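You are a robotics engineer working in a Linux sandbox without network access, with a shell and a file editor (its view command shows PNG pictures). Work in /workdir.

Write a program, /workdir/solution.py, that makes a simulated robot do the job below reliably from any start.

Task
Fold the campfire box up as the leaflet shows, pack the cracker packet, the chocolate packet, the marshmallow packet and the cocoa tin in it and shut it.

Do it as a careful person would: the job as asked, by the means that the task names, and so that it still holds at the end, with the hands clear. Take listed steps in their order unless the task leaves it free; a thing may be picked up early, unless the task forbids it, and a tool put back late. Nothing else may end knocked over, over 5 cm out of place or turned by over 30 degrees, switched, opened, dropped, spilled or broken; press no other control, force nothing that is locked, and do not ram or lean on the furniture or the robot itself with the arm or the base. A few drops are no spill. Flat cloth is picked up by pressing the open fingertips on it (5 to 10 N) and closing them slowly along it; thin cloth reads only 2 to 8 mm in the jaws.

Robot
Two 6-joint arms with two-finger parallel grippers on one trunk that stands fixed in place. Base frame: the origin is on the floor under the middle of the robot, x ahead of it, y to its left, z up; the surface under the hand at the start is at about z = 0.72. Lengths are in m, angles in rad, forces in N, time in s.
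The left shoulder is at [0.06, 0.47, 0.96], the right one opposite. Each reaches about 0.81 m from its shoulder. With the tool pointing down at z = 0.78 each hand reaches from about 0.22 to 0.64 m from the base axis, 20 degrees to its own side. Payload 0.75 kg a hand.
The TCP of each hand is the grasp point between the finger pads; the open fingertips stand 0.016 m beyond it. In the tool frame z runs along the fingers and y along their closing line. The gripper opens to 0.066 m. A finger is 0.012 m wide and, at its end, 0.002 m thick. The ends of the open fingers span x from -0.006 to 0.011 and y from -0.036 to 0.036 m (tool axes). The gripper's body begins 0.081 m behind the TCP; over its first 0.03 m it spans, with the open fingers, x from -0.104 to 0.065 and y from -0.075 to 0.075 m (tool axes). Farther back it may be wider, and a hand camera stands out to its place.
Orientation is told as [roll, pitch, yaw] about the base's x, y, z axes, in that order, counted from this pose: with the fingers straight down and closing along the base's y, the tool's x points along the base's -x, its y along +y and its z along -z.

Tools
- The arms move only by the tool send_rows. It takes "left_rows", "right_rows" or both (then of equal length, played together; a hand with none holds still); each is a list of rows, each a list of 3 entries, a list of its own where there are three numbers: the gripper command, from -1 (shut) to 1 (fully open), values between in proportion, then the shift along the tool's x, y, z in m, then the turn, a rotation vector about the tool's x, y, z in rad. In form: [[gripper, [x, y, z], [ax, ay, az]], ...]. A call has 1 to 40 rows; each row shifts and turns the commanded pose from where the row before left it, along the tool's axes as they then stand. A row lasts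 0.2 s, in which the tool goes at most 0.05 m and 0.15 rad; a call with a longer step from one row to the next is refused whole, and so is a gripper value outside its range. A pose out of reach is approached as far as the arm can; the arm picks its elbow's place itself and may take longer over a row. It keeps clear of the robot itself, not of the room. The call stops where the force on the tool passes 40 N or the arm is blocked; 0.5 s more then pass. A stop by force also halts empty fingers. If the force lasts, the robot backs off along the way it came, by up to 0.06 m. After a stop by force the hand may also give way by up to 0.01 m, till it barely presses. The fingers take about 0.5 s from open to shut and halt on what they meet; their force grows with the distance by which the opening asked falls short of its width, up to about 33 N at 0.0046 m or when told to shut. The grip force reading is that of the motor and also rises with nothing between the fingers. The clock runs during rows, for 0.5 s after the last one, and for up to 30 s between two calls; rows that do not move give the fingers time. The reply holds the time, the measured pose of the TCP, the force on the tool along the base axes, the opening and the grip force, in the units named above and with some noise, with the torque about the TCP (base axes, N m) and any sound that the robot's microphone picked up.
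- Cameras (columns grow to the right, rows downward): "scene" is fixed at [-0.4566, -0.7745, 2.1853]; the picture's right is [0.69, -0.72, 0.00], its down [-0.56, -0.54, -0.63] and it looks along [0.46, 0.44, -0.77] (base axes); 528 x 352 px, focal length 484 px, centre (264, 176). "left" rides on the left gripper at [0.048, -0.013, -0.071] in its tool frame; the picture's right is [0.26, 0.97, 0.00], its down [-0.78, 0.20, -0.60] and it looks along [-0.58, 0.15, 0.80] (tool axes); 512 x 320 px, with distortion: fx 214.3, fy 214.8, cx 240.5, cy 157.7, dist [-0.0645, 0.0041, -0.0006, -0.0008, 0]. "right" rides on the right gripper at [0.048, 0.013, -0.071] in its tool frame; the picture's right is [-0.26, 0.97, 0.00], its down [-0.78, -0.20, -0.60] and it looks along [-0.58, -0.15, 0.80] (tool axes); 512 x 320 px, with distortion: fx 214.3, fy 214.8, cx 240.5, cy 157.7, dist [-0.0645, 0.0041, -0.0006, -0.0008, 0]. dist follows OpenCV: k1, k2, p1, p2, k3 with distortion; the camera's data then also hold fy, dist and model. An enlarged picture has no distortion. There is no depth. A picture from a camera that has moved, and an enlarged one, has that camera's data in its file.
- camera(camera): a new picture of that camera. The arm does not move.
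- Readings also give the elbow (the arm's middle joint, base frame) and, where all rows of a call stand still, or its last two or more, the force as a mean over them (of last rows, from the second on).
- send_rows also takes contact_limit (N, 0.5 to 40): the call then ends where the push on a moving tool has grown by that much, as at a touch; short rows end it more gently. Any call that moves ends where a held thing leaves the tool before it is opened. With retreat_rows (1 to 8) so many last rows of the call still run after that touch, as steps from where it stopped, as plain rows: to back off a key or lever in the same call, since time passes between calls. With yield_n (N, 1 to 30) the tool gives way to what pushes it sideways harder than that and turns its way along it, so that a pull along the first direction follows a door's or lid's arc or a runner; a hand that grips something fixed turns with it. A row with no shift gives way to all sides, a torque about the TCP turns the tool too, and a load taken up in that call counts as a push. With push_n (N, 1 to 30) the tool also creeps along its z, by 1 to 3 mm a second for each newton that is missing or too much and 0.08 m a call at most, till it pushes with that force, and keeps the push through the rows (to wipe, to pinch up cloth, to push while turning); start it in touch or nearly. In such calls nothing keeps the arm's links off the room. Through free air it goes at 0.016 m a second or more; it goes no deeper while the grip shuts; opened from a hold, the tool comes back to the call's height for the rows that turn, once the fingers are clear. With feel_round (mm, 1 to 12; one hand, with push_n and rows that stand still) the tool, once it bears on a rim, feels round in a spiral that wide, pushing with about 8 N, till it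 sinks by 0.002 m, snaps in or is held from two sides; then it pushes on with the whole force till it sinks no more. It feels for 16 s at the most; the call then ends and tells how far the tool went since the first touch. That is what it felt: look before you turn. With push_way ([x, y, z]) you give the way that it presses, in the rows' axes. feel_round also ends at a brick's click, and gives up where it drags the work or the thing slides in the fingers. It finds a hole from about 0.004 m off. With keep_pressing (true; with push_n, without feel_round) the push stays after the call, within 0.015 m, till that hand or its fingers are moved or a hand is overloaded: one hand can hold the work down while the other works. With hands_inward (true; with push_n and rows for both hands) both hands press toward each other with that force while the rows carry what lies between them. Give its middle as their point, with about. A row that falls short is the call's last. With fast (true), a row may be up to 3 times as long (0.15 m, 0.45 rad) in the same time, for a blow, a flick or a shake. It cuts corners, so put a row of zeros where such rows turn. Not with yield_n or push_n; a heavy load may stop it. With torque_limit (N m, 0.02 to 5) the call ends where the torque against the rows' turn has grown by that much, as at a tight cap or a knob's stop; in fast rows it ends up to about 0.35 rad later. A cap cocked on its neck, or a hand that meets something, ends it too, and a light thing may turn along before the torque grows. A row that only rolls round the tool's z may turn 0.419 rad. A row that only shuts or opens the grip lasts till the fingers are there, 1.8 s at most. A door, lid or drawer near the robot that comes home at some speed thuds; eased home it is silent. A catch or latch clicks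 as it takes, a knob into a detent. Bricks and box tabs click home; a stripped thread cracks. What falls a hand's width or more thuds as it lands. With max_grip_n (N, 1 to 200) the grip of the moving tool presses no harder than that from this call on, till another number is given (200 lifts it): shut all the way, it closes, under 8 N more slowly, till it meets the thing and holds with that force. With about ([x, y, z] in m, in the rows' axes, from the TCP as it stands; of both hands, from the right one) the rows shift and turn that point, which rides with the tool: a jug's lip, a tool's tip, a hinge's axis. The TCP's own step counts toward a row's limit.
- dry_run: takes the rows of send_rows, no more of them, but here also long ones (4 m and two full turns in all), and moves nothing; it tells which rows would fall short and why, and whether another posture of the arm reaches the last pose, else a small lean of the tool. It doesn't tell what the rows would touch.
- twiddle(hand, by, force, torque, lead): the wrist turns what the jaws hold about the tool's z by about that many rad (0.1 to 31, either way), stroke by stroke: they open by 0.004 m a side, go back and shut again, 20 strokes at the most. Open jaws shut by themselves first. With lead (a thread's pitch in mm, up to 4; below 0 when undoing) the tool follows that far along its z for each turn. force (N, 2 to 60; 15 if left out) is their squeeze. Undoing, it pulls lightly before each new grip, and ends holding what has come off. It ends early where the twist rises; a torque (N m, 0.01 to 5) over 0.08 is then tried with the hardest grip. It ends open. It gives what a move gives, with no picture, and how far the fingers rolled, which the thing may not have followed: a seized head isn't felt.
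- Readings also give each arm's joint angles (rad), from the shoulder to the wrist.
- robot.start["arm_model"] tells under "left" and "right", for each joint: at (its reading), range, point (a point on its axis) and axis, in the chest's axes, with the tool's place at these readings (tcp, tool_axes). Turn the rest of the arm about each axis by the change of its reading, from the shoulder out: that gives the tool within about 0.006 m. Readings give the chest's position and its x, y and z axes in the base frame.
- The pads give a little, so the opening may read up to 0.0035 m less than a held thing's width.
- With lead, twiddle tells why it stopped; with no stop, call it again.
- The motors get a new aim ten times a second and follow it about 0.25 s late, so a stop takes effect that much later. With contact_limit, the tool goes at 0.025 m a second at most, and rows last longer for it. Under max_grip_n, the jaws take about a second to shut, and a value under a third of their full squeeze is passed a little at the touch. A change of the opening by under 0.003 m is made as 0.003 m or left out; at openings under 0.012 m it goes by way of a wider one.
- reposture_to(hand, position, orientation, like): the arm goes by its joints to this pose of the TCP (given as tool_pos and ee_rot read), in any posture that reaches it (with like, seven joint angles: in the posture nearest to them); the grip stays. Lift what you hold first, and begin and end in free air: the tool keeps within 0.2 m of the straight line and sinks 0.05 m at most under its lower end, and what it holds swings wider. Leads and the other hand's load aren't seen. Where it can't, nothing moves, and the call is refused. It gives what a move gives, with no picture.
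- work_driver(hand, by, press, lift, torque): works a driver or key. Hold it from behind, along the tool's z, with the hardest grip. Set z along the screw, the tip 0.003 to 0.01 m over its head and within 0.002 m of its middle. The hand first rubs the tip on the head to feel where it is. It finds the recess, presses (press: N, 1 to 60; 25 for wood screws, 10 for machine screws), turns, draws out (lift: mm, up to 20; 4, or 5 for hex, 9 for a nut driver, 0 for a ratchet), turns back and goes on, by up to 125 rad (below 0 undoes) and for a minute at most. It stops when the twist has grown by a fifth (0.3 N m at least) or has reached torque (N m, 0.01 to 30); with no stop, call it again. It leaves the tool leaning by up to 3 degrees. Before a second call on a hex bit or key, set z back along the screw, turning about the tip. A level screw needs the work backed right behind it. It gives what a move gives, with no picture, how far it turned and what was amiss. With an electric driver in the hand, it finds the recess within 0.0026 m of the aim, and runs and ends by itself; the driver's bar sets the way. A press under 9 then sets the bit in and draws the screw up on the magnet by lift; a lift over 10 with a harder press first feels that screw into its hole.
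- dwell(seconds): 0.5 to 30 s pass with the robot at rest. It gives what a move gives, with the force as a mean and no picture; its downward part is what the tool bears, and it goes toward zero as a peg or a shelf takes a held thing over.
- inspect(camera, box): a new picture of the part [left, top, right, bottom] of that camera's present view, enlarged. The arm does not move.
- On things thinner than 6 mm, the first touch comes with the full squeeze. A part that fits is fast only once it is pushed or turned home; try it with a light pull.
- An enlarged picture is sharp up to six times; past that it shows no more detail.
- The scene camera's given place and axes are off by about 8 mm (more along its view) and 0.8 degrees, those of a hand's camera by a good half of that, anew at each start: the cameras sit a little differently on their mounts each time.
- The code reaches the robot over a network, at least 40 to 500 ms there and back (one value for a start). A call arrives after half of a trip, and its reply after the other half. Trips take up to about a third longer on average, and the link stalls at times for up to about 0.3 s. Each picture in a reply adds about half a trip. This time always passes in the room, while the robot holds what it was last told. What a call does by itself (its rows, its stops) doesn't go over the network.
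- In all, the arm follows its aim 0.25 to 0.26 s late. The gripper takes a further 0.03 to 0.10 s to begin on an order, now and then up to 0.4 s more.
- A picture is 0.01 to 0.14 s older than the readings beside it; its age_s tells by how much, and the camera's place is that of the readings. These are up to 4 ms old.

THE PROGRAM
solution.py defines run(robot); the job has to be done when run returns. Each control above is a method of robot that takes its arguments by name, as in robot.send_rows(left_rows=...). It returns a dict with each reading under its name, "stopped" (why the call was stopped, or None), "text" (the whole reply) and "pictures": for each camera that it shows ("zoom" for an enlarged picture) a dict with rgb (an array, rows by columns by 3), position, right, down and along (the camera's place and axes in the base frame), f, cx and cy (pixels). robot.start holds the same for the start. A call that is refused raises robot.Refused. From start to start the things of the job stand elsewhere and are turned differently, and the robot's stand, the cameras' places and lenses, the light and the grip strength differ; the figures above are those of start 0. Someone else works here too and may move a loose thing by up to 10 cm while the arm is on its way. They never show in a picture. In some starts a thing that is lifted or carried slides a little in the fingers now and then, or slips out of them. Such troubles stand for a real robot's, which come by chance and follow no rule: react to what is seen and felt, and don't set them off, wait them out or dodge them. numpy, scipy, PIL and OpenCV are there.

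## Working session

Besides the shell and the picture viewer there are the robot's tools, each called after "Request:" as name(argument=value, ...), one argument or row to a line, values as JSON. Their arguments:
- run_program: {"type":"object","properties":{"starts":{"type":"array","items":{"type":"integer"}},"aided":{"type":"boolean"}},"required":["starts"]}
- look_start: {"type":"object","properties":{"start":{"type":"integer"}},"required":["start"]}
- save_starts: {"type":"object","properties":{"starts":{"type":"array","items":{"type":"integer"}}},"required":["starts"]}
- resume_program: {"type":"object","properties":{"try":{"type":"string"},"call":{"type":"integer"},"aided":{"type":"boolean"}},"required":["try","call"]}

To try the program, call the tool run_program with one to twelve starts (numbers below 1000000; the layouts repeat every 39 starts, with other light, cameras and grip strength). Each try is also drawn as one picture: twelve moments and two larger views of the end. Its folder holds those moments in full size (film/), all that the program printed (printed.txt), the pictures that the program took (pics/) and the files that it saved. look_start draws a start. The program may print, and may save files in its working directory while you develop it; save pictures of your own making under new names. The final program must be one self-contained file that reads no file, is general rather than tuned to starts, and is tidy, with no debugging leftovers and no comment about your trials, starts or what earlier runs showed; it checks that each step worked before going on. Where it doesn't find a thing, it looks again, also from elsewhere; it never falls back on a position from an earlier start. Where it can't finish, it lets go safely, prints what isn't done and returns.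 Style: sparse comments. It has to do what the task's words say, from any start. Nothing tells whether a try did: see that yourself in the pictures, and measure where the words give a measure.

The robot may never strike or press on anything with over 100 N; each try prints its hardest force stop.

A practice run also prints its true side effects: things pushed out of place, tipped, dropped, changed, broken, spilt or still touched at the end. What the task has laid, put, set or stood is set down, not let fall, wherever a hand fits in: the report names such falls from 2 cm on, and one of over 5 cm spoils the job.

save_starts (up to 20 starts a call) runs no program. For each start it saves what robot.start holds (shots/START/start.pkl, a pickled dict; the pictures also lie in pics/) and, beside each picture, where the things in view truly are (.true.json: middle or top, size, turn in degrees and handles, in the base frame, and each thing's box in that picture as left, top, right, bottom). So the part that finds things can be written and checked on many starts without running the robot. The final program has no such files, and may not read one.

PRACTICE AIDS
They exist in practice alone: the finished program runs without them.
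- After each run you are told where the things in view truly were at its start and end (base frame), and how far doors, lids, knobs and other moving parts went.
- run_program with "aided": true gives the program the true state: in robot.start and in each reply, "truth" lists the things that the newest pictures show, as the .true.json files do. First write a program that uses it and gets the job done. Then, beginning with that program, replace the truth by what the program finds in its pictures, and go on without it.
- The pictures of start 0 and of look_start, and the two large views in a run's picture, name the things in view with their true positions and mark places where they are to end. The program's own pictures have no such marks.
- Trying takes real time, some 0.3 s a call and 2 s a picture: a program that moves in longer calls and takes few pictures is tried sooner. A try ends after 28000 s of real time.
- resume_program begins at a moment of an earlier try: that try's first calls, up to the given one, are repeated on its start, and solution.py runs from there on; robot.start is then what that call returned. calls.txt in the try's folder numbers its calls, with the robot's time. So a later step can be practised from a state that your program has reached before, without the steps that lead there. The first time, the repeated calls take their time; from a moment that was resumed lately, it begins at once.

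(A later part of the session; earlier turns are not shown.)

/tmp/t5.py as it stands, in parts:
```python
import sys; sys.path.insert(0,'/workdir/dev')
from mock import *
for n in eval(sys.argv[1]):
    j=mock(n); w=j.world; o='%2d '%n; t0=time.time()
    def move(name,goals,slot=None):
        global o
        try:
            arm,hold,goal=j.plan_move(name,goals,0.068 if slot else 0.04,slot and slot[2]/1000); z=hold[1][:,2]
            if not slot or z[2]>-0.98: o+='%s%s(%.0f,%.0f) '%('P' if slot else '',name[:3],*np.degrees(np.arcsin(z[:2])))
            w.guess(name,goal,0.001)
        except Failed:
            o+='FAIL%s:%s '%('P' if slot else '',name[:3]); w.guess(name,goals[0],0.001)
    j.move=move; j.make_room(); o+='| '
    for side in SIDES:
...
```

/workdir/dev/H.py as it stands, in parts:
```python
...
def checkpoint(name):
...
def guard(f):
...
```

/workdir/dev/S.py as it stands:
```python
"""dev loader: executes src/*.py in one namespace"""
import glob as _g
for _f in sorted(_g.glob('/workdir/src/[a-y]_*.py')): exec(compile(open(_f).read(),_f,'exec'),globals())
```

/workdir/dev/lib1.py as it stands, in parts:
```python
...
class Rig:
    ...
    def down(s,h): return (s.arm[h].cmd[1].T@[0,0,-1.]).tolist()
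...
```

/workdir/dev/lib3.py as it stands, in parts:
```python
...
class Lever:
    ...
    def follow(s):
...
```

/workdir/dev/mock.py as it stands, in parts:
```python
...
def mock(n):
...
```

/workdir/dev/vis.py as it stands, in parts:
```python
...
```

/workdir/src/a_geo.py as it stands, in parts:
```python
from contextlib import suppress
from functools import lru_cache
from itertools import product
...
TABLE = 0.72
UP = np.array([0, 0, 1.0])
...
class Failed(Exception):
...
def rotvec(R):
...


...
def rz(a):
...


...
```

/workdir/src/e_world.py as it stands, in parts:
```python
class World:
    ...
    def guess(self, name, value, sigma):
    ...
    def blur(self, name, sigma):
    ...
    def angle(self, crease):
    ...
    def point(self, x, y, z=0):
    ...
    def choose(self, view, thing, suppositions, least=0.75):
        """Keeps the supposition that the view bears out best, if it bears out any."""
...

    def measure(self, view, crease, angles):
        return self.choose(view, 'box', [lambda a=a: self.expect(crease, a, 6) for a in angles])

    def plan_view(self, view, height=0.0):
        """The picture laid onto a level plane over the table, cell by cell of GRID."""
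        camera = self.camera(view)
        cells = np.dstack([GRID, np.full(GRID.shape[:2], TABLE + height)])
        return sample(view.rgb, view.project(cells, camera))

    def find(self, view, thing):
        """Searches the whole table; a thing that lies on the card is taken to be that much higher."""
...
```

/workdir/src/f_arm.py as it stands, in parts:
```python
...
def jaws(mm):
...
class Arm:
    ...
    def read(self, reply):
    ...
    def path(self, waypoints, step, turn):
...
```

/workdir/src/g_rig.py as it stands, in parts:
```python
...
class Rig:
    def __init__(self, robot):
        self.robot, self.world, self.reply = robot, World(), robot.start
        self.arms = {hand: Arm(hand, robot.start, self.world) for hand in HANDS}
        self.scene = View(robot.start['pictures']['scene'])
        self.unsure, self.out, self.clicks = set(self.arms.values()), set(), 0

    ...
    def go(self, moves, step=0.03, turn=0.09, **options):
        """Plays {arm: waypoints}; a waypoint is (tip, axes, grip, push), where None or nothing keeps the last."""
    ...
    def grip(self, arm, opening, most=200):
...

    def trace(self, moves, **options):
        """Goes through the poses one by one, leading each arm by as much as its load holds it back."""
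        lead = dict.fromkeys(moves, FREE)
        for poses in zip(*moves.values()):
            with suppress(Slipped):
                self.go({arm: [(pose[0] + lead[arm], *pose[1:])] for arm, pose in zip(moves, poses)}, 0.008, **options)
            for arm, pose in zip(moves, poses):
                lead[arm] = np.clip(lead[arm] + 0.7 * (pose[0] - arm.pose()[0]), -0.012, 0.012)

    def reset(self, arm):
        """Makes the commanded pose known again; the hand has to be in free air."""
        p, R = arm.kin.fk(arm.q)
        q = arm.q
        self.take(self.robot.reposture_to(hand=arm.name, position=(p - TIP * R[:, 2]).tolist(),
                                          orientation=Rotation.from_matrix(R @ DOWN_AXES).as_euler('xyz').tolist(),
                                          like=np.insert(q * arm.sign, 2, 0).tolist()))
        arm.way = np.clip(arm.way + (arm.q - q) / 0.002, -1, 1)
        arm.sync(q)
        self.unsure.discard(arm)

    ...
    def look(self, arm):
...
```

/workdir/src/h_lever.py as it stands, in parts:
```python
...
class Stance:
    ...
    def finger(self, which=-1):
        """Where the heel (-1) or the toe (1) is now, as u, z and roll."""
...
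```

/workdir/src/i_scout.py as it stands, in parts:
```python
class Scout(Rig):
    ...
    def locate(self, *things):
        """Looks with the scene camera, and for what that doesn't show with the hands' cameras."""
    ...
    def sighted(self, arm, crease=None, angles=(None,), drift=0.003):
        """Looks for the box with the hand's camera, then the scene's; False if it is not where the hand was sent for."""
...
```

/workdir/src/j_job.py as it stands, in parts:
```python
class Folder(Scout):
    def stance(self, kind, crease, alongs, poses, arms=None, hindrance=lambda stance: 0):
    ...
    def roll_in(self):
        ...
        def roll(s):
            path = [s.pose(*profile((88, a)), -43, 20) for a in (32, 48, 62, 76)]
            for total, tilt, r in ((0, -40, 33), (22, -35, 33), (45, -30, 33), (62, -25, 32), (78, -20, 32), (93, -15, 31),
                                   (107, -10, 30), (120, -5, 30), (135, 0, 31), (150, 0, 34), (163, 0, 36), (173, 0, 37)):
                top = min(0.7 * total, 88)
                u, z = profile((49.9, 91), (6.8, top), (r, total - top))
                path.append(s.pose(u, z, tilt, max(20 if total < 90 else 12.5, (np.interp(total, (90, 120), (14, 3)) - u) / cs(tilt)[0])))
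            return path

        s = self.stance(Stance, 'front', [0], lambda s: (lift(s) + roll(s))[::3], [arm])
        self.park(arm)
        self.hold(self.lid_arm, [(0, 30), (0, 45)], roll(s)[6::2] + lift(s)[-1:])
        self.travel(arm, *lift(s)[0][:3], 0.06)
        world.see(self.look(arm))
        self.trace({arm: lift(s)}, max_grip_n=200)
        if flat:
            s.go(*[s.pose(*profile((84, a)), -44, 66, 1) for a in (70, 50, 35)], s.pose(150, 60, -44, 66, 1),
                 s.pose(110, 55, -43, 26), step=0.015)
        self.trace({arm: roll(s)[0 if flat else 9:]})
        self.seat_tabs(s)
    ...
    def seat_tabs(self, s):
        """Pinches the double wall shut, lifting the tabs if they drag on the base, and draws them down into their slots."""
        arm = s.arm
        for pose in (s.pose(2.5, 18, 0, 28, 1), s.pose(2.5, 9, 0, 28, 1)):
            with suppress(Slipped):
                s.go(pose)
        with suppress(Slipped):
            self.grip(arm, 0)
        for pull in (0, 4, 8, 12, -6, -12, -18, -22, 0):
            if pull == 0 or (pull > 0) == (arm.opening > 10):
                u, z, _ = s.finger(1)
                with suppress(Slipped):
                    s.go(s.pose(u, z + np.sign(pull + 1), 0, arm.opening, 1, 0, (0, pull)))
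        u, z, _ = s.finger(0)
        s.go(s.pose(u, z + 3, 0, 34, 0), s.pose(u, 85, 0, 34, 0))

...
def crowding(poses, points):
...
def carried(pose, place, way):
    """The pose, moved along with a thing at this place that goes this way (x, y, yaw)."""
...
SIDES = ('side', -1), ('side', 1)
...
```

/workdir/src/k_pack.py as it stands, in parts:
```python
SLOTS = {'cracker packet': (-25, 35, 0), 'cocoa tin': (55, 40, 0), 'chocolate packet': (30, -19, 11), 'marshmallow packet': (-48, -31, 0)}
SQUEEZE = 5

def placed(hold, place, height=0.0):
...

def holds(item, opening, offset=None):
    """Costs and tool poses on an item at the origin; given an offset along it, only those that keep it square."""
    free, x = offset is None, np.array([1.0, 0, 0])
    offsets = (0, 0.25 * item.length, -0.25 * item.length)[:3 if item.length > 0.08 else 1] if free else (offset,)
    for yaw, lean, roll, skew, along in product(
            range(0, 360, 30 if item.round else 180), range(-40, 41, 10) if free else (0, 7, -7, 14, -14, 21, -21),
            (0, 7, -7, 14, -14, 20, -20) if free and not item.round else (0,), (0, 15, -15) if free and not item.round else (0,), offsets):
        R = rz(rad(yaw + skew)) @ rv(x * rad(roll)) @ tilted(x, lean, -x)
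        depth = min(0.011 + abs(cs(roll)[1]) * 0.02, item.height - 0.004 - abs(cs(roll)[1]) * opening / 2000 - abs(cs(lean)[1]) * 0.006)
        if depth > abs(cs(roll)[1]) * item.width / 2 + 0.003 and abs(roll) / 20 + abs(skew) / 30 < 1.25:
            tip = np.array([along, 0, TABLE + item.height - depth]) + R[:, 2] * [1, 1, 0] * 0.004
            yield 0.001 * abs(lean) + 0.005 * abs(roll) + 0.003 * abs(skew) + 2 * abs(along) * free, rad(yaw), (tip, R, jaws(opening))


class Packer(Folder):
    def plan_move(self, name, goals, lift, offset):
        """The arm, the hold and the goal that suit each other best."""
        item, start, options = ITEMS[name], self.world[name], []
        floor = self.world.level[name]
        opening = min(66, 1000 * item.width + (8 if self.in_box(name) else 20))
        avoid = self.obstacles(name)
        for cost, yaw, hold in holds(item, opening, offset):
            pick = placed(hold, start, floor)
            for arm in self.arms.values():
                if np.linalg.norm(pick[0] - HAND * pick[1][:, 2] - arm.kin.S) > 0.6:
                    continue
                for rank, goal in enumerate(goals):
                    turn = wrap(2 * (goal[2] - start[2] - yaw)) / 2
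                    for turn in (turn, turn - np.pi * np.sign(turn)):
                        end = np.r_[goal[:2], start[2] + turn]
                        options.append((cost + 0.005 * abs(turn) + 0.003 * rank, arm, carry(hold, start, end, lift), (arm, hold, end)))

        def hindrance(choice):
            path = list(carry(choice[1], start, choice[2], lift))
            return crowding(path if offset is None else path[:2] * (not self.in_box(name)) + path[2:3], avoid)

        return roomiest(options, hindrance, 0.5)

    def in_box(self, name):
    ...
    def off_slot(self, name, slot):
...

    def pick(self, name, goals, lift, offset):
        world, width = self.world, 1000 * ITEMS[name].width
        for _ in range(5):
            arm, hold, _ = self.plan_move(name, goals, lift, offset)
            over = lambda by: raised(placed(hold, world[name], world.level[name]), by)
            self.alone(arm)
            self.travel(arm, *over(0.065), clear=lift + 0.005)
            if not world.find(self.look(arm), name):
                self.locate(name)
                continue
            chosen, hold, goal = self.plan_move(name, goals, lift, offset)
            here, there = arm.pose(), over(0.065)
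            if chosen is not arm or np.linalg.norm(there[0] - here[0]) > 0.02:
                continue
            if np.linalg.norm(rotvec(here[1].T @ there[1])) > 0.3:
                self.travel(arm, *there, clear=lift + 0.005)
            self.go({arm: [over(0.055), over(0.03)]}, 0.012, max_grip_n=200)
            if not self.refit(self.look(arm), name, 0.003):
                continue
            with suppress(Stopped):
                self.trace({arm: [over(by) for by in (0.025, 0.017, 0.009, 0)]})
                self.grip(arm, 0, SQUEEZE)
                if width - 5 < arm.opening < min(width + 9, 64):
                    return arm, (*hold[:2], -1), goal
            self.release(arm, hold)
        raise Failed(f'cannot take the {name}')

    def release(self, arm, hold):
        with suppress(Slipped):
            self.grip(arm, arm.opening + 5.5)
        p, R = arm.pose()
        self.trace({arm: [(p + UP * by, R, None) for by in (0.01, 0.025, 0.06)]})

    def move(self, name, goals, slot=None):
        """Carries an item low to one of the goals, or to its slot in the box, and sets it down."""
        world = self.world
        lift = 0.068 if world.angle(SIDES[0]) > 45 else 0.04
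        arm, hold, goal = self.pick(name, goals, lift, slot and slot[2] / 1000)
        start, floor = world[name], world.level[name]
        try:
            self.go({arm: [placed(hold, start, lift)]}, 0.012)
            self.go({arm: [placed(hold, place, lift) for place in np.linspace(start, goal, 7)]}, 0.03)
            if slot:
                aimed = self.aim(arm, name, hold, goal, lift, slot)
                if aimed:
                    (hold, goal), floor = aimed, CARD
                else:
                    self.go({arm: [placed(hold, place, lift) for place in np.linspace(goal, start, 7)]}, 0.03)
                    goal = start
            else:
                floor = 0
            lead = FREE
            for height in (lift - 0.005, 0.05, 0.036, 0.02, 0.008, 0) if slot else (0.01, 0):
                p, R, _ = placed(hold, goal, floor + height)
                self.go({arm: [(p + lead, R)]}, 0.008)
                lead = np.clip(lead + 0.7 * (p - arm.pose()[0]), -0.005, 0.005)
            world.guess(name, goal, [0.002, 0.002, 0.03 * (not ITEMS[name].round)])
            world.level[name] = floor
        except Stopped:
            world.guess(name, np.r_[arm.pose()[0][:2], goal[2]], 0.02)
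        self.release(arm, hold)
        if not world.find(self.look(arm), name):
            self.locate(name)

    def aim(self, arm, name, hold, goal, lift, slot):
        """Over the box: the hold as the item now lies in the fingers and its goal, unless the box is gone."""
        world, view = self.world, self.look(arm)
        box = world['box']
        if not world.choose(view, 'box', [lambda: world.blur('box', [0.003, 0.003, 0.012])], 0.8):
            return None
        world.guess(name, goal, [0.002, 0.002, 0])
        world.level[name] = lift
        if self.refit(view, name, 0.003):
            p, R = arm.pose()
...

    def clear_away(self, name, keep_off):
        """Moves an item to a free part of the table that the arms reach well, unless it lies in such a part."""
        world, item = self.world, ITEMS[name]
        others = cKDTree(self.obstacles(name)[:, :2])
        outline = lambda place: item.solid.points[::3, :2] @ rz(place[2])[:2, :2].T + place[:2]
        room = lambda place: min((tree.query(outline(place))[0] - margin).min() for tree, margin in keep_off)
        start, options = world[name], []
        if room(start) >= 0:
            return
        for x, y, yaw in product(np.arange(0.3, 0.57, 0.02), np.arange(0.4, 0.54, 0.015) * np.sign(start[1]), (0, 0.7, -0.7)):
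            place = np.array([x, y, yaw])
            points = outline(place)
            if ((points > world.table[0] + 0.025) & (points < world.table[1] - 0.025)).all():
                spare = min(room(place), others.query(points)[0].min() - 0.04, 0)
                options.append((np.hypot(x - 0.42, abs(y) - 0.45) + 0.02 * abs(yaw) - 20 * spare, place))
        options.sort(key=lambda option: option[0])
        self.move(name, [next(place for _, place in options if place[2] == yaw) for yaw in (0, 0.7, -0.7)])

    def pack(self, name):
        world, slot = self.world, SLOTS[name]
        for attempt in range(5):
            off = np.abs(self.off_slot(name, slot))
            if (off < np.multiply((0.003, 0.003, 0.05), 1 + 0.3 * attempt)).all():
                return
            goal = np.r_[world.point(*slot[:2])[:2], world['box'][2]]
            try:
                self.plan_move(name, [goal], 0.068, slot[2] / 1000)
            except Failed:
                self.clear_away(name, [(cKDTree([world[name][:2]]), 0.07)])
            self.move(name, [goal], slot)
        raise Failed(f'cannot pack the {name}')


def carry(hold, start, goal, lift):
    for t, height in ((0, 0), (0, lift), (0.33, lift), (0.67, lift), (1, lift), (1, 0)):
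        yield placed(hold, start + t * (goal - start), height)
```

```bash
cd /workdir; ls runs/075_start13/pics | grep png | tail -22 | tr '\n' ' '; python - <<'E'
import cv2,glob,numpy as np
fs=sorted(glob.glob('/workdir/runs/075_start13/pics/*.png'))
print(len(fs))
E
cat runs/075_start13/printed.txt | tail -30 | cut -c1-250
```

```text
806_right.png 814_right.png 825_right.png 828_left.png 830_left.png 838_left.png 850_left.png 852_left.png 854_left.png 862_left.png 873_left.png 875_zoom.png 877_left.png 879_zoom.png 881_left.png 883_zoom.png 885_left.png 887_zoom.png 889_left.png 891_zoom.png 894_left.png 896_zoom.png 45
```

```bash
cd /workdir; python - <<'E'
import cv2,glob,numpy as np
d='/workdir/runs/075_start13/pics/'
fs=['850_left.png','862_left.png','873_left.png','877_left.png']
ims=[cv2.resize(cv2.imread(d+f),None,fx=1.6,fy=1.6,interpolation=cv2.INTER_CUBIC) for f in fs]
cv2.imwrite('/tmp/m.png',np.vstack([np.hstack(ims[:2]),np.hstack(ims[2:])]))
E
```

```text
(no output)
```

View /tmp/m.png

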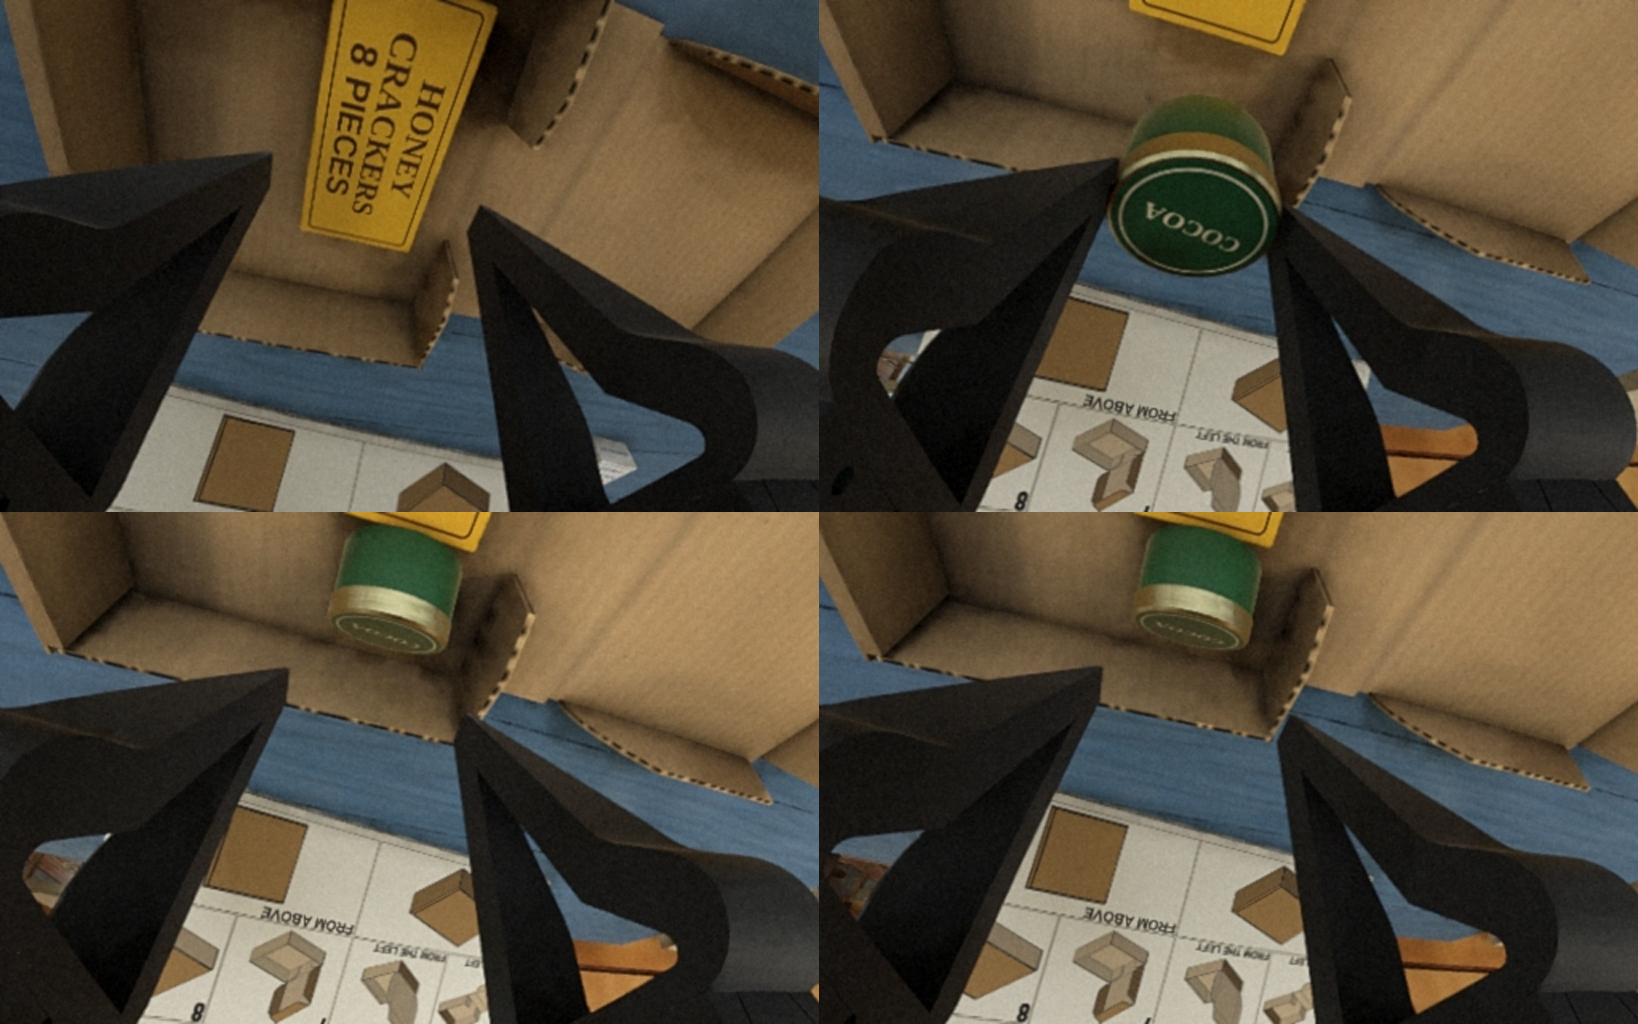

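```bash
cd /workdir; sed -n '1,3p;735,741p' runs/075_start13/calls.txt | cut -c1-160; wc -l runs/075_start13/calls.txt; sed -n '1,98p' runs/075_start13/out.txt | sed -E 's/ (lbe|rbe|ls|rs|lfe|rfe)=[-0-9]+//g' | cut -c1-200 | sed -n '28,98p'
```

```text
1 0.8 s send_rows
2 1.7 s reposture_to
3 6.8 s send_rows
735 1582.4 s send_rows
736 1584.8 s send_rows
737 1584.9 s camera
738 1593.7 s send_rows
739 1597.4 s send_rows
740 1597.6 s camera
741 1599.5 s send_rows
830 runs/075_start13/calls.txt
#449 grip A[-10.4 3.4] B[51.9 3.5] o62.3 S8 Fz19 iw=6 b[2 -0 -1]  
#450 992 move r A[-10.5 3.8 9.2] B[50.5 13.7] o61.8 S6 F[4 3 19] T-0.88 iw=12 wt=6 b[2 -0 -1]  
#451 grip A[-10.6 3.8] B[50.4 13.8] o61.8 S6 Fz20 iw=12 wt=6 b[2 -0 -1]  
#452 1000 move r A[-10.9 4.2 18.2] B[47.0 23.3] o60.9 S8 F[6 5 21] T-0.90 iw=18 wt=11 b[2 -0 -1]  
#453 grip A[-10.7 4.2] B[46.8 23.3] o60.6 S7 Fz22 iw=18 wt=11 b[2 -0 -1]  
#454 1007 move r A[-10.8 4.5 25.2] B[43.2 29.9] o59.7 S9 F[7 6 22] T-0.91 iw=24 wt=14 b[2 -0 -1]  
#455 grip A[-10.9 4.4] B[43.1 30.0] o59.7 S9 Fz20 iw=24 wt=14 b[2 1 -1]  
#456 1016 let_go r A[-11.0 3.9 14.0] B[52.1 19.6] o65.0 S0 F[-2 -3 11] T-0.16 iw=9 b[3 1 -1]  
#457 1017 let_go r A[-8.6 24.0 13.9] B[55.3 39.8] o65.8 S0 F[-6 -5 -6] T0.01 iw=9 b[3 1 -1]  
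#458 1020 travel:fold r[0 -160 64] e[0.2 0.6 0.3] F[1 1 2] o66 iw=9 b[3 1 -1]  
  VIEW 459 right ok n40 1.00 top=7 | iw=9 b[2 -1 -2]
#460 1025 travel:park r A[407.0 210.1 -0.1] B[472.5 210.0] o65.8 S0 F[-0 -0 -4] T0.09 iw=9 b[2 -1 -2]  
#461 1032 travel:hold l[0 29 15] e[0.4 -0.5 0.6] F[-4 3 4] o0 b[2 -1 -2]  
#462 1033 hold l[1 31 6] e[0.6 1.3 2.0] F[-6 7 23] o0 b[2 -1 -2]  
#463 1038 travel:roll_in r A[69.4 48.8 -44.1] B[116.7 3.0] o65.8 S0 F[1 4 4] T-0.08 iw=9 b[2 -1 -2]  
  VIEW 464 right ok n51 1.00 top=9 | iw=9 b[2 -2 -1]
#465 1040 trace r A[70.8 47.3 -44.0] B[118.1 1.6] o65.8 S0 F[-2 -5 -3] T-0.09 iw=9 b[2 -2 -1]  
#466 1041 trace r A[58.5 49.5 -44.1] B[105.8 3.7] o65.8 S0 F[3 3 3] T-0.14 iw=9 b[2 -2 -1]  
#467 1042 trace r A[51.2 49.7 -44.0] B[98.8 3.7] o66.1 S0 F[4 4 4] T-0.09 iw=9 b[2 -2 -1]  
#468 1043 trace r A[38.3 57.9 -43.5] B[86.2 12.3] o66.1 S0 F[3 0 -6] T-0.24 fw=6 iw=13 wt=4 b[2 -2 -1]  
#469 1044 trace r A[32.1 73.7 -43.8] B[79.8 27.9] o66.1 S1 F[1 -0 -8] T-0.30 fw=12 iw=16 wt=7 b[2 -2 -1]  
#470 1046 trace r A[23.3 91.4 -43.4] B[71.3 46.0] o66.1 S0 F[1 -0 -8] T-0.03 fw=24 iw=16 wt=7 b[2 -2 -1]  
#471 1047 trace r A[10.3 108.6 -43.5] B[58.2 63.1] o66.1 S0 F[2 -1 -7] T-0.20 fw=39 iw=16 wt=7 b[2 -2 -1]  
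#472 1048 trace r A[-8.1 122.2 -43.7] B[39.7 76.5] o66.1 S0 F[2 -0 -6] T-0.18 fw=54 iw=16 wt=7 b[2 -2 -1]  
#473 1050 trace r A[-26.1 129.8 -43.6] B[21.8 84.3] o66.1 S1 F[7 5 2] T-0.08 fw=68 iw=16 wt=7 b[2 -2 -1]  
#474 1051 trace r A[-44.0 132.1 -43.6] B[3.8 86.5] o66.1 S1 F[6 6 3] T-0.06 fw=80 iw=16 wt=7 b[2 -2 -1]  
#475 1055 roll_in r A[109.7 53.9 -43.0] B[128.6 36.3] o25.8 S0 F[2 5 3] T-0.10 fw=37 iw=11 wt=1 b[2 -2 -1]  
#476 1056 trace r A[75.1 46.2 -42.7] B[89.8 32.6] o20.0 S0 F[3 5 3] T-0.08 fw=37 iw=11 wt=1 b[2 -2 -1]  
#477 1058 trace r A[61.1 64.5 -42.8] B[75.6 51.2] o19.7 S0 F[2 0 -5] T-0.23 fw=46 iw=11 wt=1 b[2 -2 -1]  
#478 1059 trace r A[43.7 77.2 -42.8] B[58.1 63.8] o19.7 S0 F[2 1 -7] T0.00 fw=58 iw=11 wt=2 b[2 -2 -1]  
#479 1060 trace r A[23.9 86.4 -42.8] B[38.4 73.0] o19.7 S0 F[2 -0 -6] T-0.23 fw=71 iw=12 wt=3 b[2 -2 -1]  
#480 1062 trace r A[0.4 92.9 -40.2] B[15.5 80.2] o19.7 S0 F[6 4 3] T-0.10 fw=84 iw=14 wt=4 b[2 -3 -1]  
#481 1063 trace r A[-14.4 91.0 -35.3] B[14.0 70.9] o34.8 S0 F[5 6 3] T-0.13 fw=90 iw=18 wt=8 b[2 -3 -1]  
#482 1064 trace r A[-30.4 85.1 -30.6] B[10.7 60.8] o47.8 S1 F[5 5 5] T-0.20 fw=90 iw=28 wt=20 b[2 -3 -1]  
#483 1065 trace r A[-37.4 75.3 -25.9] B[9.5 52.4] o52.2 S2 F[4 4 7] T-0.25 fw=90 iw=32 wt=32 b[2 -3 -1]  
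#484 1066 trace r A[-39.5 63.6 -20.7] B[12.6 43.9] o55.7 S2 F[4 4 6] T-0.24 fw=89 iw=32 wt=50 b[2 -3 -1]  
#485 1067 trace r A[-37.0 54.3 -16.2] B[14.0 39.5] o53.1 S1 F[3 4 4] T-0.21 fw=84 iw=32 wt=67 b[2 -3 -1]  
#486 1068 trace r A[-35.9 44.9 -10.8] B[8.5 36.4] o45.2 S1 F[5 3 4] T-0.23 fw=86 iw=34 wt=78 b[2 -3 -1]  
#487 1068 trace r A[-33.2 37.0 -5.8] B[4.0 33.2] o37.4 S1 F[6 4 5] T-0.26 fw=88 iw=33 wt=90 b[2 -3 -1]  
#488 1070 trace r A[-29.6 31.3 -0.9] B[2.0 30.8] o31.6 S2 F[-1 -1 4] T0.17 fw=88 iw=37 wt=97 b[2 -3 -1] ERR stopped in row 1 (right hand): the held thing left the tool; the commanded pose is now the m
#489 1071 trace r A[-26.1 30.2 -0.8] B[1.2 29.8] o27.3 S2 F[-2 -0 1] T0.08 fw=89 iw=43 wt=97 b[3 -2 -1] ERR stopped in row 2 (right hand): the held thing left the tool; the commanded pose is now the m
#490 1073 trace r A[-22.8 28.1 -1.2] B[-2.2 27.6] o20.6 S4 F[-3 -2 2] T0.17 fw=89 iw=57 wt=97 b[4 2 -0] ERR stopped in row 3 (right hand): the held thing left the tool; the commanded pose is now the m
#491 1074 trace r A[-20.6 27.6 -2.7] B[-2.6 26.8] o18.0 S10 F[-3 -1 18] T0.15 fw=89 iw=63 wt=97 b[5 2 -0]  
#492 1076 seat_tabs r A[-27.2 24.2 -0.3] B[1.8 24.0] o29.0 S4 F[11 8 0] T-0.36 bw=1 fw=88 iw=52 wt=96 b[5 -2 -0 t1]  
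#493 1077 seat_tabs r A[-30.5 20.8 -0.9] B[-1.8 20.3] o28.7 S2 F[8 6 5] T0.05 fw=88 iw=53 wt=96 b[8 2 -0]  
#494 grip A[-27.9 20.8] B[-8.8 20.3] o19.1 S33 Fz5 fw=89 iw=71 wt=91 b[10 8 -0]  
#495 1079 seat_tabs r A[-26.2 27.8 -0.4] B[-9.4 27.7] o16.8 S24 F[2 -0 -8] T-0.37 bw=2 fw=89 iw=83 wt=83 b[10 8 -0 t2]  
#496 1081 seat_tabs r A[-22.8 37.5 -0.6] B[-10.3 37.4] o12.5 S33 F[-2 -5 -9] T-0.20 bw=6 fw=89 iw=100 wt=73 b[12 7 -0 t6]  
#497 1082 seat_tabs r A[-20.0 44.8 -0.2] B[-9.9 44.7] o10.1 S33 F[-13 -13 -14] T0.64 bw=8 fw=90 iw=109 wt=70 b[11 5 -1 t8]  
#498 1083 seat_tabs r A[-18.5 44.8 -0.0] B[-8.6 44.8] o9.9 S33 F[-21 -18 -21] T0.58 bw=8 fw=90 iw=109 wt=70 b[10 4 -1 t8]  
#499 1085 seat_tabs r A[-16.0 42.4 0.2] B[-7.0 42.4] o9.0 S31 F[1 1 -2] T0.30 bw=5 fw=90 iw=108 wt=72 b[9 3 -1 t7]  
#500 1086 seat_tabs r A[-13.1 37.1 0.4] B[-4.4 37.1] o8.7 S29 F[-3 -2 0] T0.29 bw=2 fw=90 iw=104 wt=76 b[7 2 -2 t4]  
#501 1087 seat_tabs r A[-9.8 27.3 0.9] B[-1.4 27.5] o8.4 S28 F[-2 -1 2] T0.14 bw=1 fw=90 iw=100 wt=80 b[4 -0 -1 t2]  
#502 1088 seat_tabs r A[-7.7 20.7 0.7] B[0.7 20.8] o8.4 S28 F[-2 -2 15] T0.26 fw=90 iw=100 wt=80 b[3 -2 -1]  ['heard: click, click']
#503 1090 seat_tabs r A[-10.6 26.6 -0.5] B[-2.2 26.6] o8.4 S27 F[-8 -5 -7] T0.16 bw=-1 fw=90 iw=100 wt=80 b[7 1 -0 t1]  
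#504 1093 seat_tabs r A[-28.4 94.3 -1.0] B[6.1 93.7] o34.5 S0 F[0 -1 -6] T-0.08 fw=90 iw=99 wt=80 b[6 1 -0]  
#505 1095 lift_off l[13 18 61] e[9.5 -9.0 28.3] F[5 -5 -7] o0 fw=90 iw=99 wt=80 b[6 1 -0]  
#506 1101 travel:park l[-108 575 211] e[-0.3 -1.4 0.5] F[6 2 -2] o0 fw=90 iw=99 wt=80 b[6 1 -0]  
#507 1102 travel:overlook r[2 -76 130] e[2.2 3.9 10.1] F[-0 0 -4] o34 fw=90 iw=99 wt=80 b[6 1 -0]  
#509 1109 travel:overlook r[1 -125 170] e[0.8 -0.2 0.3] F[7 8 -2] o0 fw=90 iw=99 wt=80 b[6 1 -0]  
NOTE vacant front 434 0
#511 1112 travel:latch r[2 -80 69] e[2.0 1.3 1.2] F[-3 -3 2] o0 fw=90 iw=99 wt=80 b[6 1 -0]  
  VIEW 512 right ok n67 1.00 front=90 top=82 inner=98 | fw=90 iw=99 wt=80 b[-1 -4 -1]
#513 1113 trace r[1 -81 64] e[0.6 0.2 0.3] F[-8 -7 1] o0 fw=90 iw=99 wt=80 b[-1 -4 -1]  
#514 1114 trace r[0 -82 60] e[0.6 -0.5 -0.1] F[1 1 3] o0 fw=90 iw=99 wt=80 b[-1 -4 -1]  
#515 1115 latch r[-0 -82 56] e[-0.1 -0.7 2.1] F[-2 -2 8] o0 fw=90 iw=99 wt=80 b[-1 -4 -1]  
#516 1116 latch r[0 -81 56] e[0.0 0.5 1.6] F[0 1 14] o0 fw=90 iw=96 wt=83 b[-1 -4 -1]  
#517 1118 latch r[0 -81 55] e[0.0 0.9 0.8] F[-2 -1 22] o0 fw=90 iw=90 wt=89 b[-1 -4 -1]  
#518 1119 latch r[0 -81 55] e[0.1 0.8 0.8] F[-6 -6 27] o0 fw=90 iw=89 wt=90 b[-1 -4 -1]  
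#519 1121 lift_off r[2 -80 74] e[1.4 1.1 -0.6] F[1 1 -5] o0 fw=89 iw=89 wt=90 b[-0 -3 -1]  
CHECKPOINT lock_front 519
```

```bash
cd /workdir; grep -n -B3 -A6 "held thing" runs/073_*/out.txt | cut -c1-210 | head -70
```

```text
runs/073_start33/out.txt-54-NOTE moved [0. 0.]
runs/073_start33/out.txt-55-#66 169 job r[62 -404 5] e[-0.9 1.8 -2.3] F[-12 1 2] o66  b[-1 1 -1]  
runs/073_start33/out.txt-56-#67 grip o39.8 S6 Fz2  b[-1 1 -1]  
runs/073_start33/out.txt:57:#69 175 job r[66 -404 49] e[0.0 0.0 0.0] F[9 -1 1] o16  b[-1 1 -1] ERR stopped in row 4 (right hand): the held thing left the tool; the commanded pose is now the measured one ['stopp
runs/073_start33/out.txt-58-#70 grip o23.5 S0 Fz0  b[-1 1 -1]  
runs/073_start33/out.txt-59-#71 179 withdraw r[69 -404 106] e[3.7 -0.3 8.1] F[1 0 -4] o24  b[-1 1 -1]  
runs/073_start33/out.txt-60-NOTE put err [48. 85.] 95.0 0
runs/073_start33/out.txt-61-NOTE marshmallow packet no pose within reach
runs/073_start33/out.txt-62-NOTE cocoa tin left tilt 0 [-0.03  0.02  0.  ] 1.7s
runs/073_start33/out.txt-63-#73 182 travel:park r[69 -403 120] e[3.8 -0.0 9.5] F[0 0 -4] o24  b[-1 1 -1]  
```

```bash
cd /workdir; cat dev/sub.py; cp -r src /tmp/src_bak_75; python - <<'E'
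import re
p='/workdir/src/k_pack.py'; s=open(p).read()
def sub(a,b):
    global s
    assert s.count(a)==1,(s.count(a),a)
    s=s.replace(a,b)
sub("""SLOTS = {'cracker packet': (-25, 35, 0), 'cocoa tin': (55, 40, 0), 'chocolate packet': (30, -19, 11), 'marshmallow packet': (-48, -31, 0)}
""","""# Each item's x and y in the box (mm), clear of where the wings come down, and the x at which it has most room to go in.
SLOTS = {'cracker packet': (-24.5, 35, -24.5), 'cocoa tin': (54, 36, 59),
         'chocolate packet': (30.5, -26, 30.5), 'marshmallow packet': (-46.5, -31, -52)}
""")
sub('''def holds(item, opening, offset=None):
    """Costs and tool poses on an item at the origin; given an offset along it, only those that keep it square."""
    free, x = offset is None, np.array([1.0, 0, 0])
    offsets = (0, 0.25 * item.length, -0.25 * item.length)[:3 if item.length > 0.08 else 1] if free else (offset,)
''','''def holds(item, opening, square):
    """Costs and tool poses on an item at the origin; square ones fit into the box with it."""
    free, x = not square, np.array([1.0, 0, 0])
    offsets = (0, 0.25 * item.length, -0.25 * item.length)[:3 if free and item.length > 0.08 else 1]
''')
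sub("2 * abs(along) * free,","2 * abs(along),")
sub("def plan_move(self, name, goals, lift, offset):","def plan_move(self, name, goals, lift, square):")
sub("in holds(item, opening, offset):","in holds(item, opening, square):")
sub("return crowding(path if offset is None else path[:2] * (not self.in_box(name)) + path[2:3], avoid)",
    "return crowding(path[2 * self.in_box(name):3 if square else 6], avoid)")
sub("def pick(self, name, goals, lift, offset):","def pick(self, name, goals, lift, square):")
s=s.replace("self.plan_move(name, goals, lift, offset)","self.plan_move(name, goals, lift, square)")
a=s.index("    def move(self, name, goals, slot=None):"); b=s.index("    def clear_away(")
s=s[:a]+'''    def move(self, name, goals, slot=None):
        """Carries an item to one of the goals, or to its slot in the box, and sets it down."""
        world = self.world
        lift = 0.068 if world.angle(SIDES[0]) > 45 else 0.04
        arm, hold, goal = self.pick(name, goals, lift, bool(slot))
        start, box, floor = world[name], world['box'], world.level[name]
        self.holding = arm
        try:
            self.go({arm: [placed(hold, start, lift)]}, 0.012)
            self.go({arm: [placed(hold, place, lift) for place in np.linspace(start, goal, 7)]}, 0.03)
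            view = slot and self.look(arm)
            if not slot:
                way, floor = [(goal, 0.01)], 0
            elif world.follow(view, 0.003):
                hold, floor = self.in_hand(arm, view, name, hold), CARD
                entry, goal = (np.r_[world.point(x, slot[1])[:2], goal[2] + world['box'][2] - box[2]] for x in slot[::-2])
                way = [(entry, height) for height in (0.063, 0.052, 0.038, 0.02, 0.006)] + [(goal, 0.003)]
            else:
                self.go({arm: [placed(hold, place, lift) for place in np.linspace(goal, start, 7)]}, 0.03)
                way, goal = [(start, 0.02), (start, 0.008)], start
            self.trace({arm: [placed(hold, place, floor + height) for place, height in way + [(goal, 0)]]}, 0.005, False)
            world.guess(name, goal, [0.002, 0.002, 0.03 * (not ITEMS[name].round)])
            world.level[name] = floor
        except Slipped:
            world.guess(name, np.r_[arm.pose()[0][:2], goal[2]], 0.02)
        self.release(arm)
        view = self.look(arm)
        if slot and not world.follow(view, 0.003):
            self.sighted(arm)
        if not world.find(view, name):
            self.locate(name)

    def in_hand(self, arm, view, name, hold):
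        """The hold as the item now lies in the fingers."""
        (p, R), trial = arm.pose(), deepcopy(self.world)
        turn = rotvec(R @ hold[1].T)[2]
        middle = p - rz(turn) @ (hold[0] - TABLE * UP)
        trial.P *= 0
        trial.level[name] = middle[2] - TABLE
        trial.guess(name, np.r_[middle[:2], turn], [0.004, 0.001, 0.04 * (not ITEMS[name].round)])
        if trial.choose(view, name, [lambda: None], 0.8):
            return (*carried((p - UP * trial.level[name], R), trial[name], -trial[name]), -1)
        return hold

'''+s[b:]
sub('''    def release(self, arm, hold):
        with suppress(Slipped):
            self.grip(arm, arm.opening + 5.5)
''','''    def release(self, arm):
        self.holding = None
        with suppress(Slipped):
            self.grip(arm, arm.opening + 5.5)
''')
sub("            self.release(arm, hold)\n        raise","            self.release(arm)\n        raise")
a=s.index("    def pack(self, name):"); b=s.index("def carry(hold")
s=s[:a]+'''    def packed(self, name, slack=1):
        return (np.abs(self.off_slot(name, SLOTS[name])) < np.multiply((0.0035, 0.006, 0.06), slack)).all()

    def pack(self, name):
        world, slot = self.world, SLOTS[name]
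        for attempt in range(5):
            if self.packed(name, 1 + 0.25 * attempt):
                return
            goal = np.r_[world.point(*slot[:2])[:2], world['box'][2]]
            try:
                self.plan_move(name, [goal], 0.068, True)
            except Failed:
                self.clear_away(name, [(cKDTree([world[name][:2]]), 0.07)])
            self.move(name, [goal], slot)
        raise Failed(f'cannot pack the {name}')


'''+s[b:]
open(p,'w').write(s)

p='/workdir/src/g_rig.py'; s=open(p).read()
a=s.index("    def trace(self"); b=s.index("    def reset(self")
s=s[:a]+'''    def trace(self, moves, most=0.012, persist=True, **options):
        """Goes through the poses one by one, leading each arm by as much as its load holds it back."""
        lead = dict.fromkeys(moves, FREE)
        for poses in zip(*moves.values()):
            with suppress(*[Slipped] * persist):
                self.go({arm: [(pose[0] + lead[arm], *pose[1:])] for arm, pose in zip(moves, poses)}, 0.008, **options)
            for arm, pose in zip(moves, poses):
                lead[arm] = np.clip(lead[arm] + 0.7 * (pose[0] - arm.pose()[0]), -most, most)

'''+s[b:]
sub("self.unsure, self.out, self.clicks = set(self.arms.values()), set(), 0","self.unsure, self.out, self.clicks, self.holding = set(self.arms.values()), set(), 0, None")
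open(p,'w').write(s)

p='/workdir/src/e_world.py'; s=open(p).read()
a=s.index("    def measure(self"); b=s.index("    def plan_view(")
s=s[:a]+'''    def follow(self, view, drift, least=0.8):
        """Finds the box again after it may have slid by about so much."""
        return any(self.choose(view, 'box', [lambda: self.blur('box', np.multiply([1, 1, 4], spread))], least)
                   for spread in (drift, 0.01))

'''+s[b:]
open(p,'w').write(s)

p='/workdir/src/a_geo.py'; s=open(p).read()
sub("from functools import lru_cache","from copy import deepcopy\nfrom functools import lru_cache")
open(p,'w').write(s)

p='/workdir/src/j_job.py'; s=open(p).read()
sub("""                                   (107, -10, 30), (120, -5, 30), (135, 0, 31), (150, 0, 34), (163, 0, 36), (173, 0, 37)):""",
    """                                   (107, -10, 30), (120, -5, 30)):""")
sub("max(20 if total < 90 else 12.5, (np.interp","max(20, (np.interp")
sub("""        s = self.stance(Stance, 'front', [0], lambda s: (lift(s) + roll(s))[::3], [arm])
""","""        low = lambda s: [s.pose(3, 13, 0, 24, 1)]
        s = self.stance(Stance, 'front', [0], lambda s: (lift(s) + roll(s))[::3] + low(s), [arm])
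""")
sub("roll(s)[6::2] + lift(s)[-1:])","roll(s)[6::2] + lift(s)[-1:] + low(s))")
a=s.index("        arm = s.arm\n        for pose in (s.pose(2.5, 18"); b=s.index("        for pull in (0, 4")
s=s[:a]+'''        arm, lag = s.arm, 0
        for z, opening in ((31, 32), (25, 28), (19, 24), (14, 24), (13, 0)):
            with suppress(Slipped):
                s.go(s.pose(3, z - lag, 0, arm.opening, 1, 33 * (arm.grip + 1)))
            lag = np.clip(lag + 0.7 * (s.finger(1)[1] - z), 0, 12)
            with suppress(Slipped):
                self.grip(arm, opening)
'''+s[b:]
sub("            if pull == 0 or (pull > 0) == (arm.opening > 10):","            if pull == 0 or (pull > 0) == (arm.opening > 10.5):")
open(p,'w').write(s)
E
sed -i 's/slot and slot\[2\]\/1000/bool(slot)/' /tmp/t5.py; cp /tmp/t5.py dev/t5.py
(python dev/t5.py "range(0,39,2)" > /tmp/a.txt 2>&1 &  python dev/t5.py "range(1,39,2)" > /tmp/b.txt 2>&1; wait; cat /tmp/a.txt /tmp/b.txt | sort -n | cut -c1-170)
```

```text
def sub(f,a,b):
    f='/workdir/'+f; s=open(f).read(); assert s.count(a)==1,(f,a,s.count(a)); open(f,'w').write(s.replace(a,b))
def between(f,a,b,new):
    f='/workdir/'+f; s=open(f).read(); i=s.index(a); k=s.index(b,i+1) if b else len(s); open(f,'w').write(s[:i]+new+s[k:])
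 0 cra(0,0) coc(0,0) | r0@0.30 r0@0.46 |  1s
 1 cra(0,0) cho(0,0) | l0@0.30 l0@0.44 |  1s
 2 cra(0,0) cho(0,0) | r0@0.31 r-16@0.49 |  1s
 3 cra(0,20) mar(0,0) coc(0,0) | r-24@0.51 r24@0.35 | Pcho(-14,0)  1s
 4 cra(0,0) cho(0,0) | l0@0.29 l0@0.44 | Pmar(14,0)  1s
 5 mar(0,0) coc(0,0) | - r0@0.44 | Pcho(-14,0)  1s
 6 cra(0,0) cho(0,0) mar(0,0) | l-32@0.27 r0@0.41 |  1s
 7 cho(0,0) | l0@0.34 l32@0.52 | cra(-10,-14)  1s
 8 mar(0,0) coc(0,0) | r0@0.30 r0@0.49 | cra(-25,-19)  1s
 9 cra(0,0) cho(0,0) coc(0,0) | r0@0.30 l16@0.48 | Pmar(-14,0)  1s
10 cho(0,0) mar(0,0) coc(0,0) | l-8@0.29 r-8@0.47 | Pcra(21,0)  1s
11 cra(0,0) mar(0,0) coc(0,0) | l-8@0.31 r0@0.41 |  1s
12 cra(-20,0) cho(0,0) | r24@0.29 l0@0.45 | Pmar(14,0)  1s
13 cho(0,0) | r24@0.37 - | Pcra(14,0) mar(0,14)  1s
14 cho(0,0) coc(0,0) | r24@0.38 - |  1s
15 cra(0,0) cho(0,0) coc(0,0) | r8@0.39 - | Pmar(-21,0)  1s
16 cho(0,0) coc(0,0) | r8@0.30 r-8@0.45 | Pmar(14,0)  1s
17 cra(0,0) mar(0,0) coc(0,0) | r0@0.36 r0@0.54 |  1s
18 mar(0,0) coc(0,0) | r0@0.32 r0@0.50 |  1s
19 | r16@0.38 - | cra(0,0) Pmar(14,0)  1s
20 cho(0,0) mar(0,0) coc(0,0) | r0@0.37 - | Pcra(-21,0)  1s
21 cho(0,0) mar(0,0) coc(0,0) | r0@0.33 r-32@0.51 | cra(20,-0)  1s
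22 cho(0,0) mar(0,0) coc(0,0) | r8@0.34 r-16@0.52 |  1s
23 mar(0,0) coc(0,0) | r0@0.34 r-32@0.53 |  1s
24 mar(0,0) coc(0,0) | r0@0.37 r-24@0.56 |  1s
25 cho(0,0) | l0@0.35 r-24@0.48 | Pcra(-14,0) Pmar(14,0)  1s
26 cho(-37,-15) | l-16@0.38 - |  1s
27 cra(0,0) cho(0,0) coc(0,0) | - r24@0.37 | Pcho(-14,0) FAIL:mar  1s
28 cho(0,0) mar(0,0) coc(0,0) | l-8@0.31 l16@0.49 |  1s
29 mar(0,0) coc(0,0) | - r0@0.44 |  1s
30 cra(0,0) cho(0,0) | r0@0.31 r-8@0.48 | Pmar(-14,0)  1s
31 | r0@0.34 - | Pcho(-21,0)  1s
32 cho(0,0) mar(10,0) | r0@0.31 l32@0.47 |  1s
33 cra(0,0) | l-8@0.33 l16@0.50 | mar(0,20)  1s
34 mar(0,0) coc(0,0) | r0@0.35 l24@0.48 |  1s
35 cra(0,0) cho(20,0) mar(0,0) | l-16@0.37 - |  1s
36 cra(0,0) cho(0,0) | r8@0.29 r0@0.47 |  1s
37 mar(0,0) coc(0,0) | r0@0.36 l32@0.49 | cra(-40,0)  1s
38 cho(0,0) mar(0,0) | l32@0.54 l0@0.36 |  1s
```

```bash
cd /workdir; python - <<'E'
import sys; sys.path.insert(0,'/workdir/dev')
from mock import *
import numpy as np
for n in (27,13,33,7,8,37,21,26):
    j=mock(n); w=j.world
    print(n,{k[:3]:(np.round(w[k][:2],3).tolist(),int(np.degrees(w[k][2]))) for k in ITEMS}, np.round(w['box'],2))
E
```

```text
27 {'cra': ([0.55, -0.378], 12), 'cho': ([0.346, -0.366], 147), 'mar': ([0.717, 0.233], 90), 'coc': ([0.458, 0.337], -63)} [0.47 0.03 2.95]
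13 {'cra': ([0.642, -0.325], 53), 'cho': ([0.383, -0.306], -78), 'mar': ([0.656, 0.338], -101), 'coc': ([0.354, 0.445], -46)} [ 0.47  0.   -0.05]
33 {'cra': ([0.408, -0.322], 132), 'cho': ([0.609, -0.375], 95), 'mar': ([0.688, 0.311], -101), 'coc': ([0.445, 0.445], -163)} [ 0.43 -0.    0.28]
7 {'cra': ([0.662, -0.3], 116), 'cho': ([0.463, -0.38], 87), 'mar': ([0.355, 0.424], 136), 'coc': ([0.574, 0.41], -64)} [ 0.42  0.04 -0.14]
8 {'cra': ([0.719, -0.278], 130), 'cho': ([0.38, -0.412], 127), 'mar': ([0.505, 0.335], 131), 'coc': ([0.321, 0.338], 108)} [ 0.39 -0.12  0.23]
37 {'cra': ([0.691, -0.37], -124), 'cho': ([0.473, -0.421], -55), 'mar': ([0.555, 0.339], 90), 'coc': ([0.392, 0.217], -133)} [ 0.44 -0.14  0.54]
21 {'cra': ([0.683, -0.37], 39), 'cho': ([0.454, -0.346], -92), 'mar': ([0.404, 0.392], -12), 'coc': ([0.524, 0.312], 164)} [ 0.41 -0.08  0.12]
26 {'cra': ([0.597, -0.326], 37), 'cho': ([0.24, -0.205], -84), 'mar': ([0.556, 0.467], 87), 'coc': ([0.257, 0.416], -74)} [0.47 0.03 0.  ]
```

```bash
cd /workdir; python - <<'E'
import sys; sys.path.insert(0,'/workdir/dev')
from sub import *
sub('src/k_pack.py',"range(0, 360, 30 if item.round else 180), range(-40","range(0, 360, 30 if item.round else 90), range(-40")
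sub('src/k_pack.py',"""        R = rz(rad(yaw + skew))""","""        endwise = yaw % 180 > 0 and not item.round
        if endwise and (square or skew or item.length > 0.06):
            continue
        R = rz(rad(yaw + skew))""")
sub('src/k_pack.py',"""            yield 0.001 * abs(lean) + 0.005 * abs(roll) + 0.003 * abs(skew) + 2 * abs(along), rad(yaw), (tip, R, jaws(opening))""",
"""            cost = 0.001 * abs(lean) + 0.005 * abs(roll) + 0.003 * abs(skew) + 2 * abs(along) + 0.12 * endwise
            yield cost, rad(yaw), (tip, R, jaws(opening))""")
E
python dev/t5.py "[27,13,33]"
cat > solution.py <<'E'
import sys,os; sys.path.insert(0,'/workdir/dev')
import H
from H import *
STEPS=('survey','make_room','raise_sides','tuck_ears','lock_front','crease_lid','fill','shut')
def run(robot):
    if robot.start['clock']>1:
        j=start(robot,'075_start13/ck_crease_lid.pkl'); j.holding=None; guard(lambda:job(j,STEPS[6:]))
    else:
        j=start(robot); guard(lambda:job(j,STEPS))
def job(j,steps):
    for step in steps:
        getattr(j,step)(); checkpoint(step); print('NOTE real',time.strftime('%H:%M:%S'))
E
```

```text
27 cra(0,0) cho(0,0) coc(0,0) | - r24@0.37 | Pcho(-14,0) mar(-11,-40)  1s
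13 cho(0,0) | r24@0.37 - | Pcra(14,0) mar(0,14)  1s
33 cra(0,0) | l-8@0.33 l16@0.50 | mar(0,20)  1s
```

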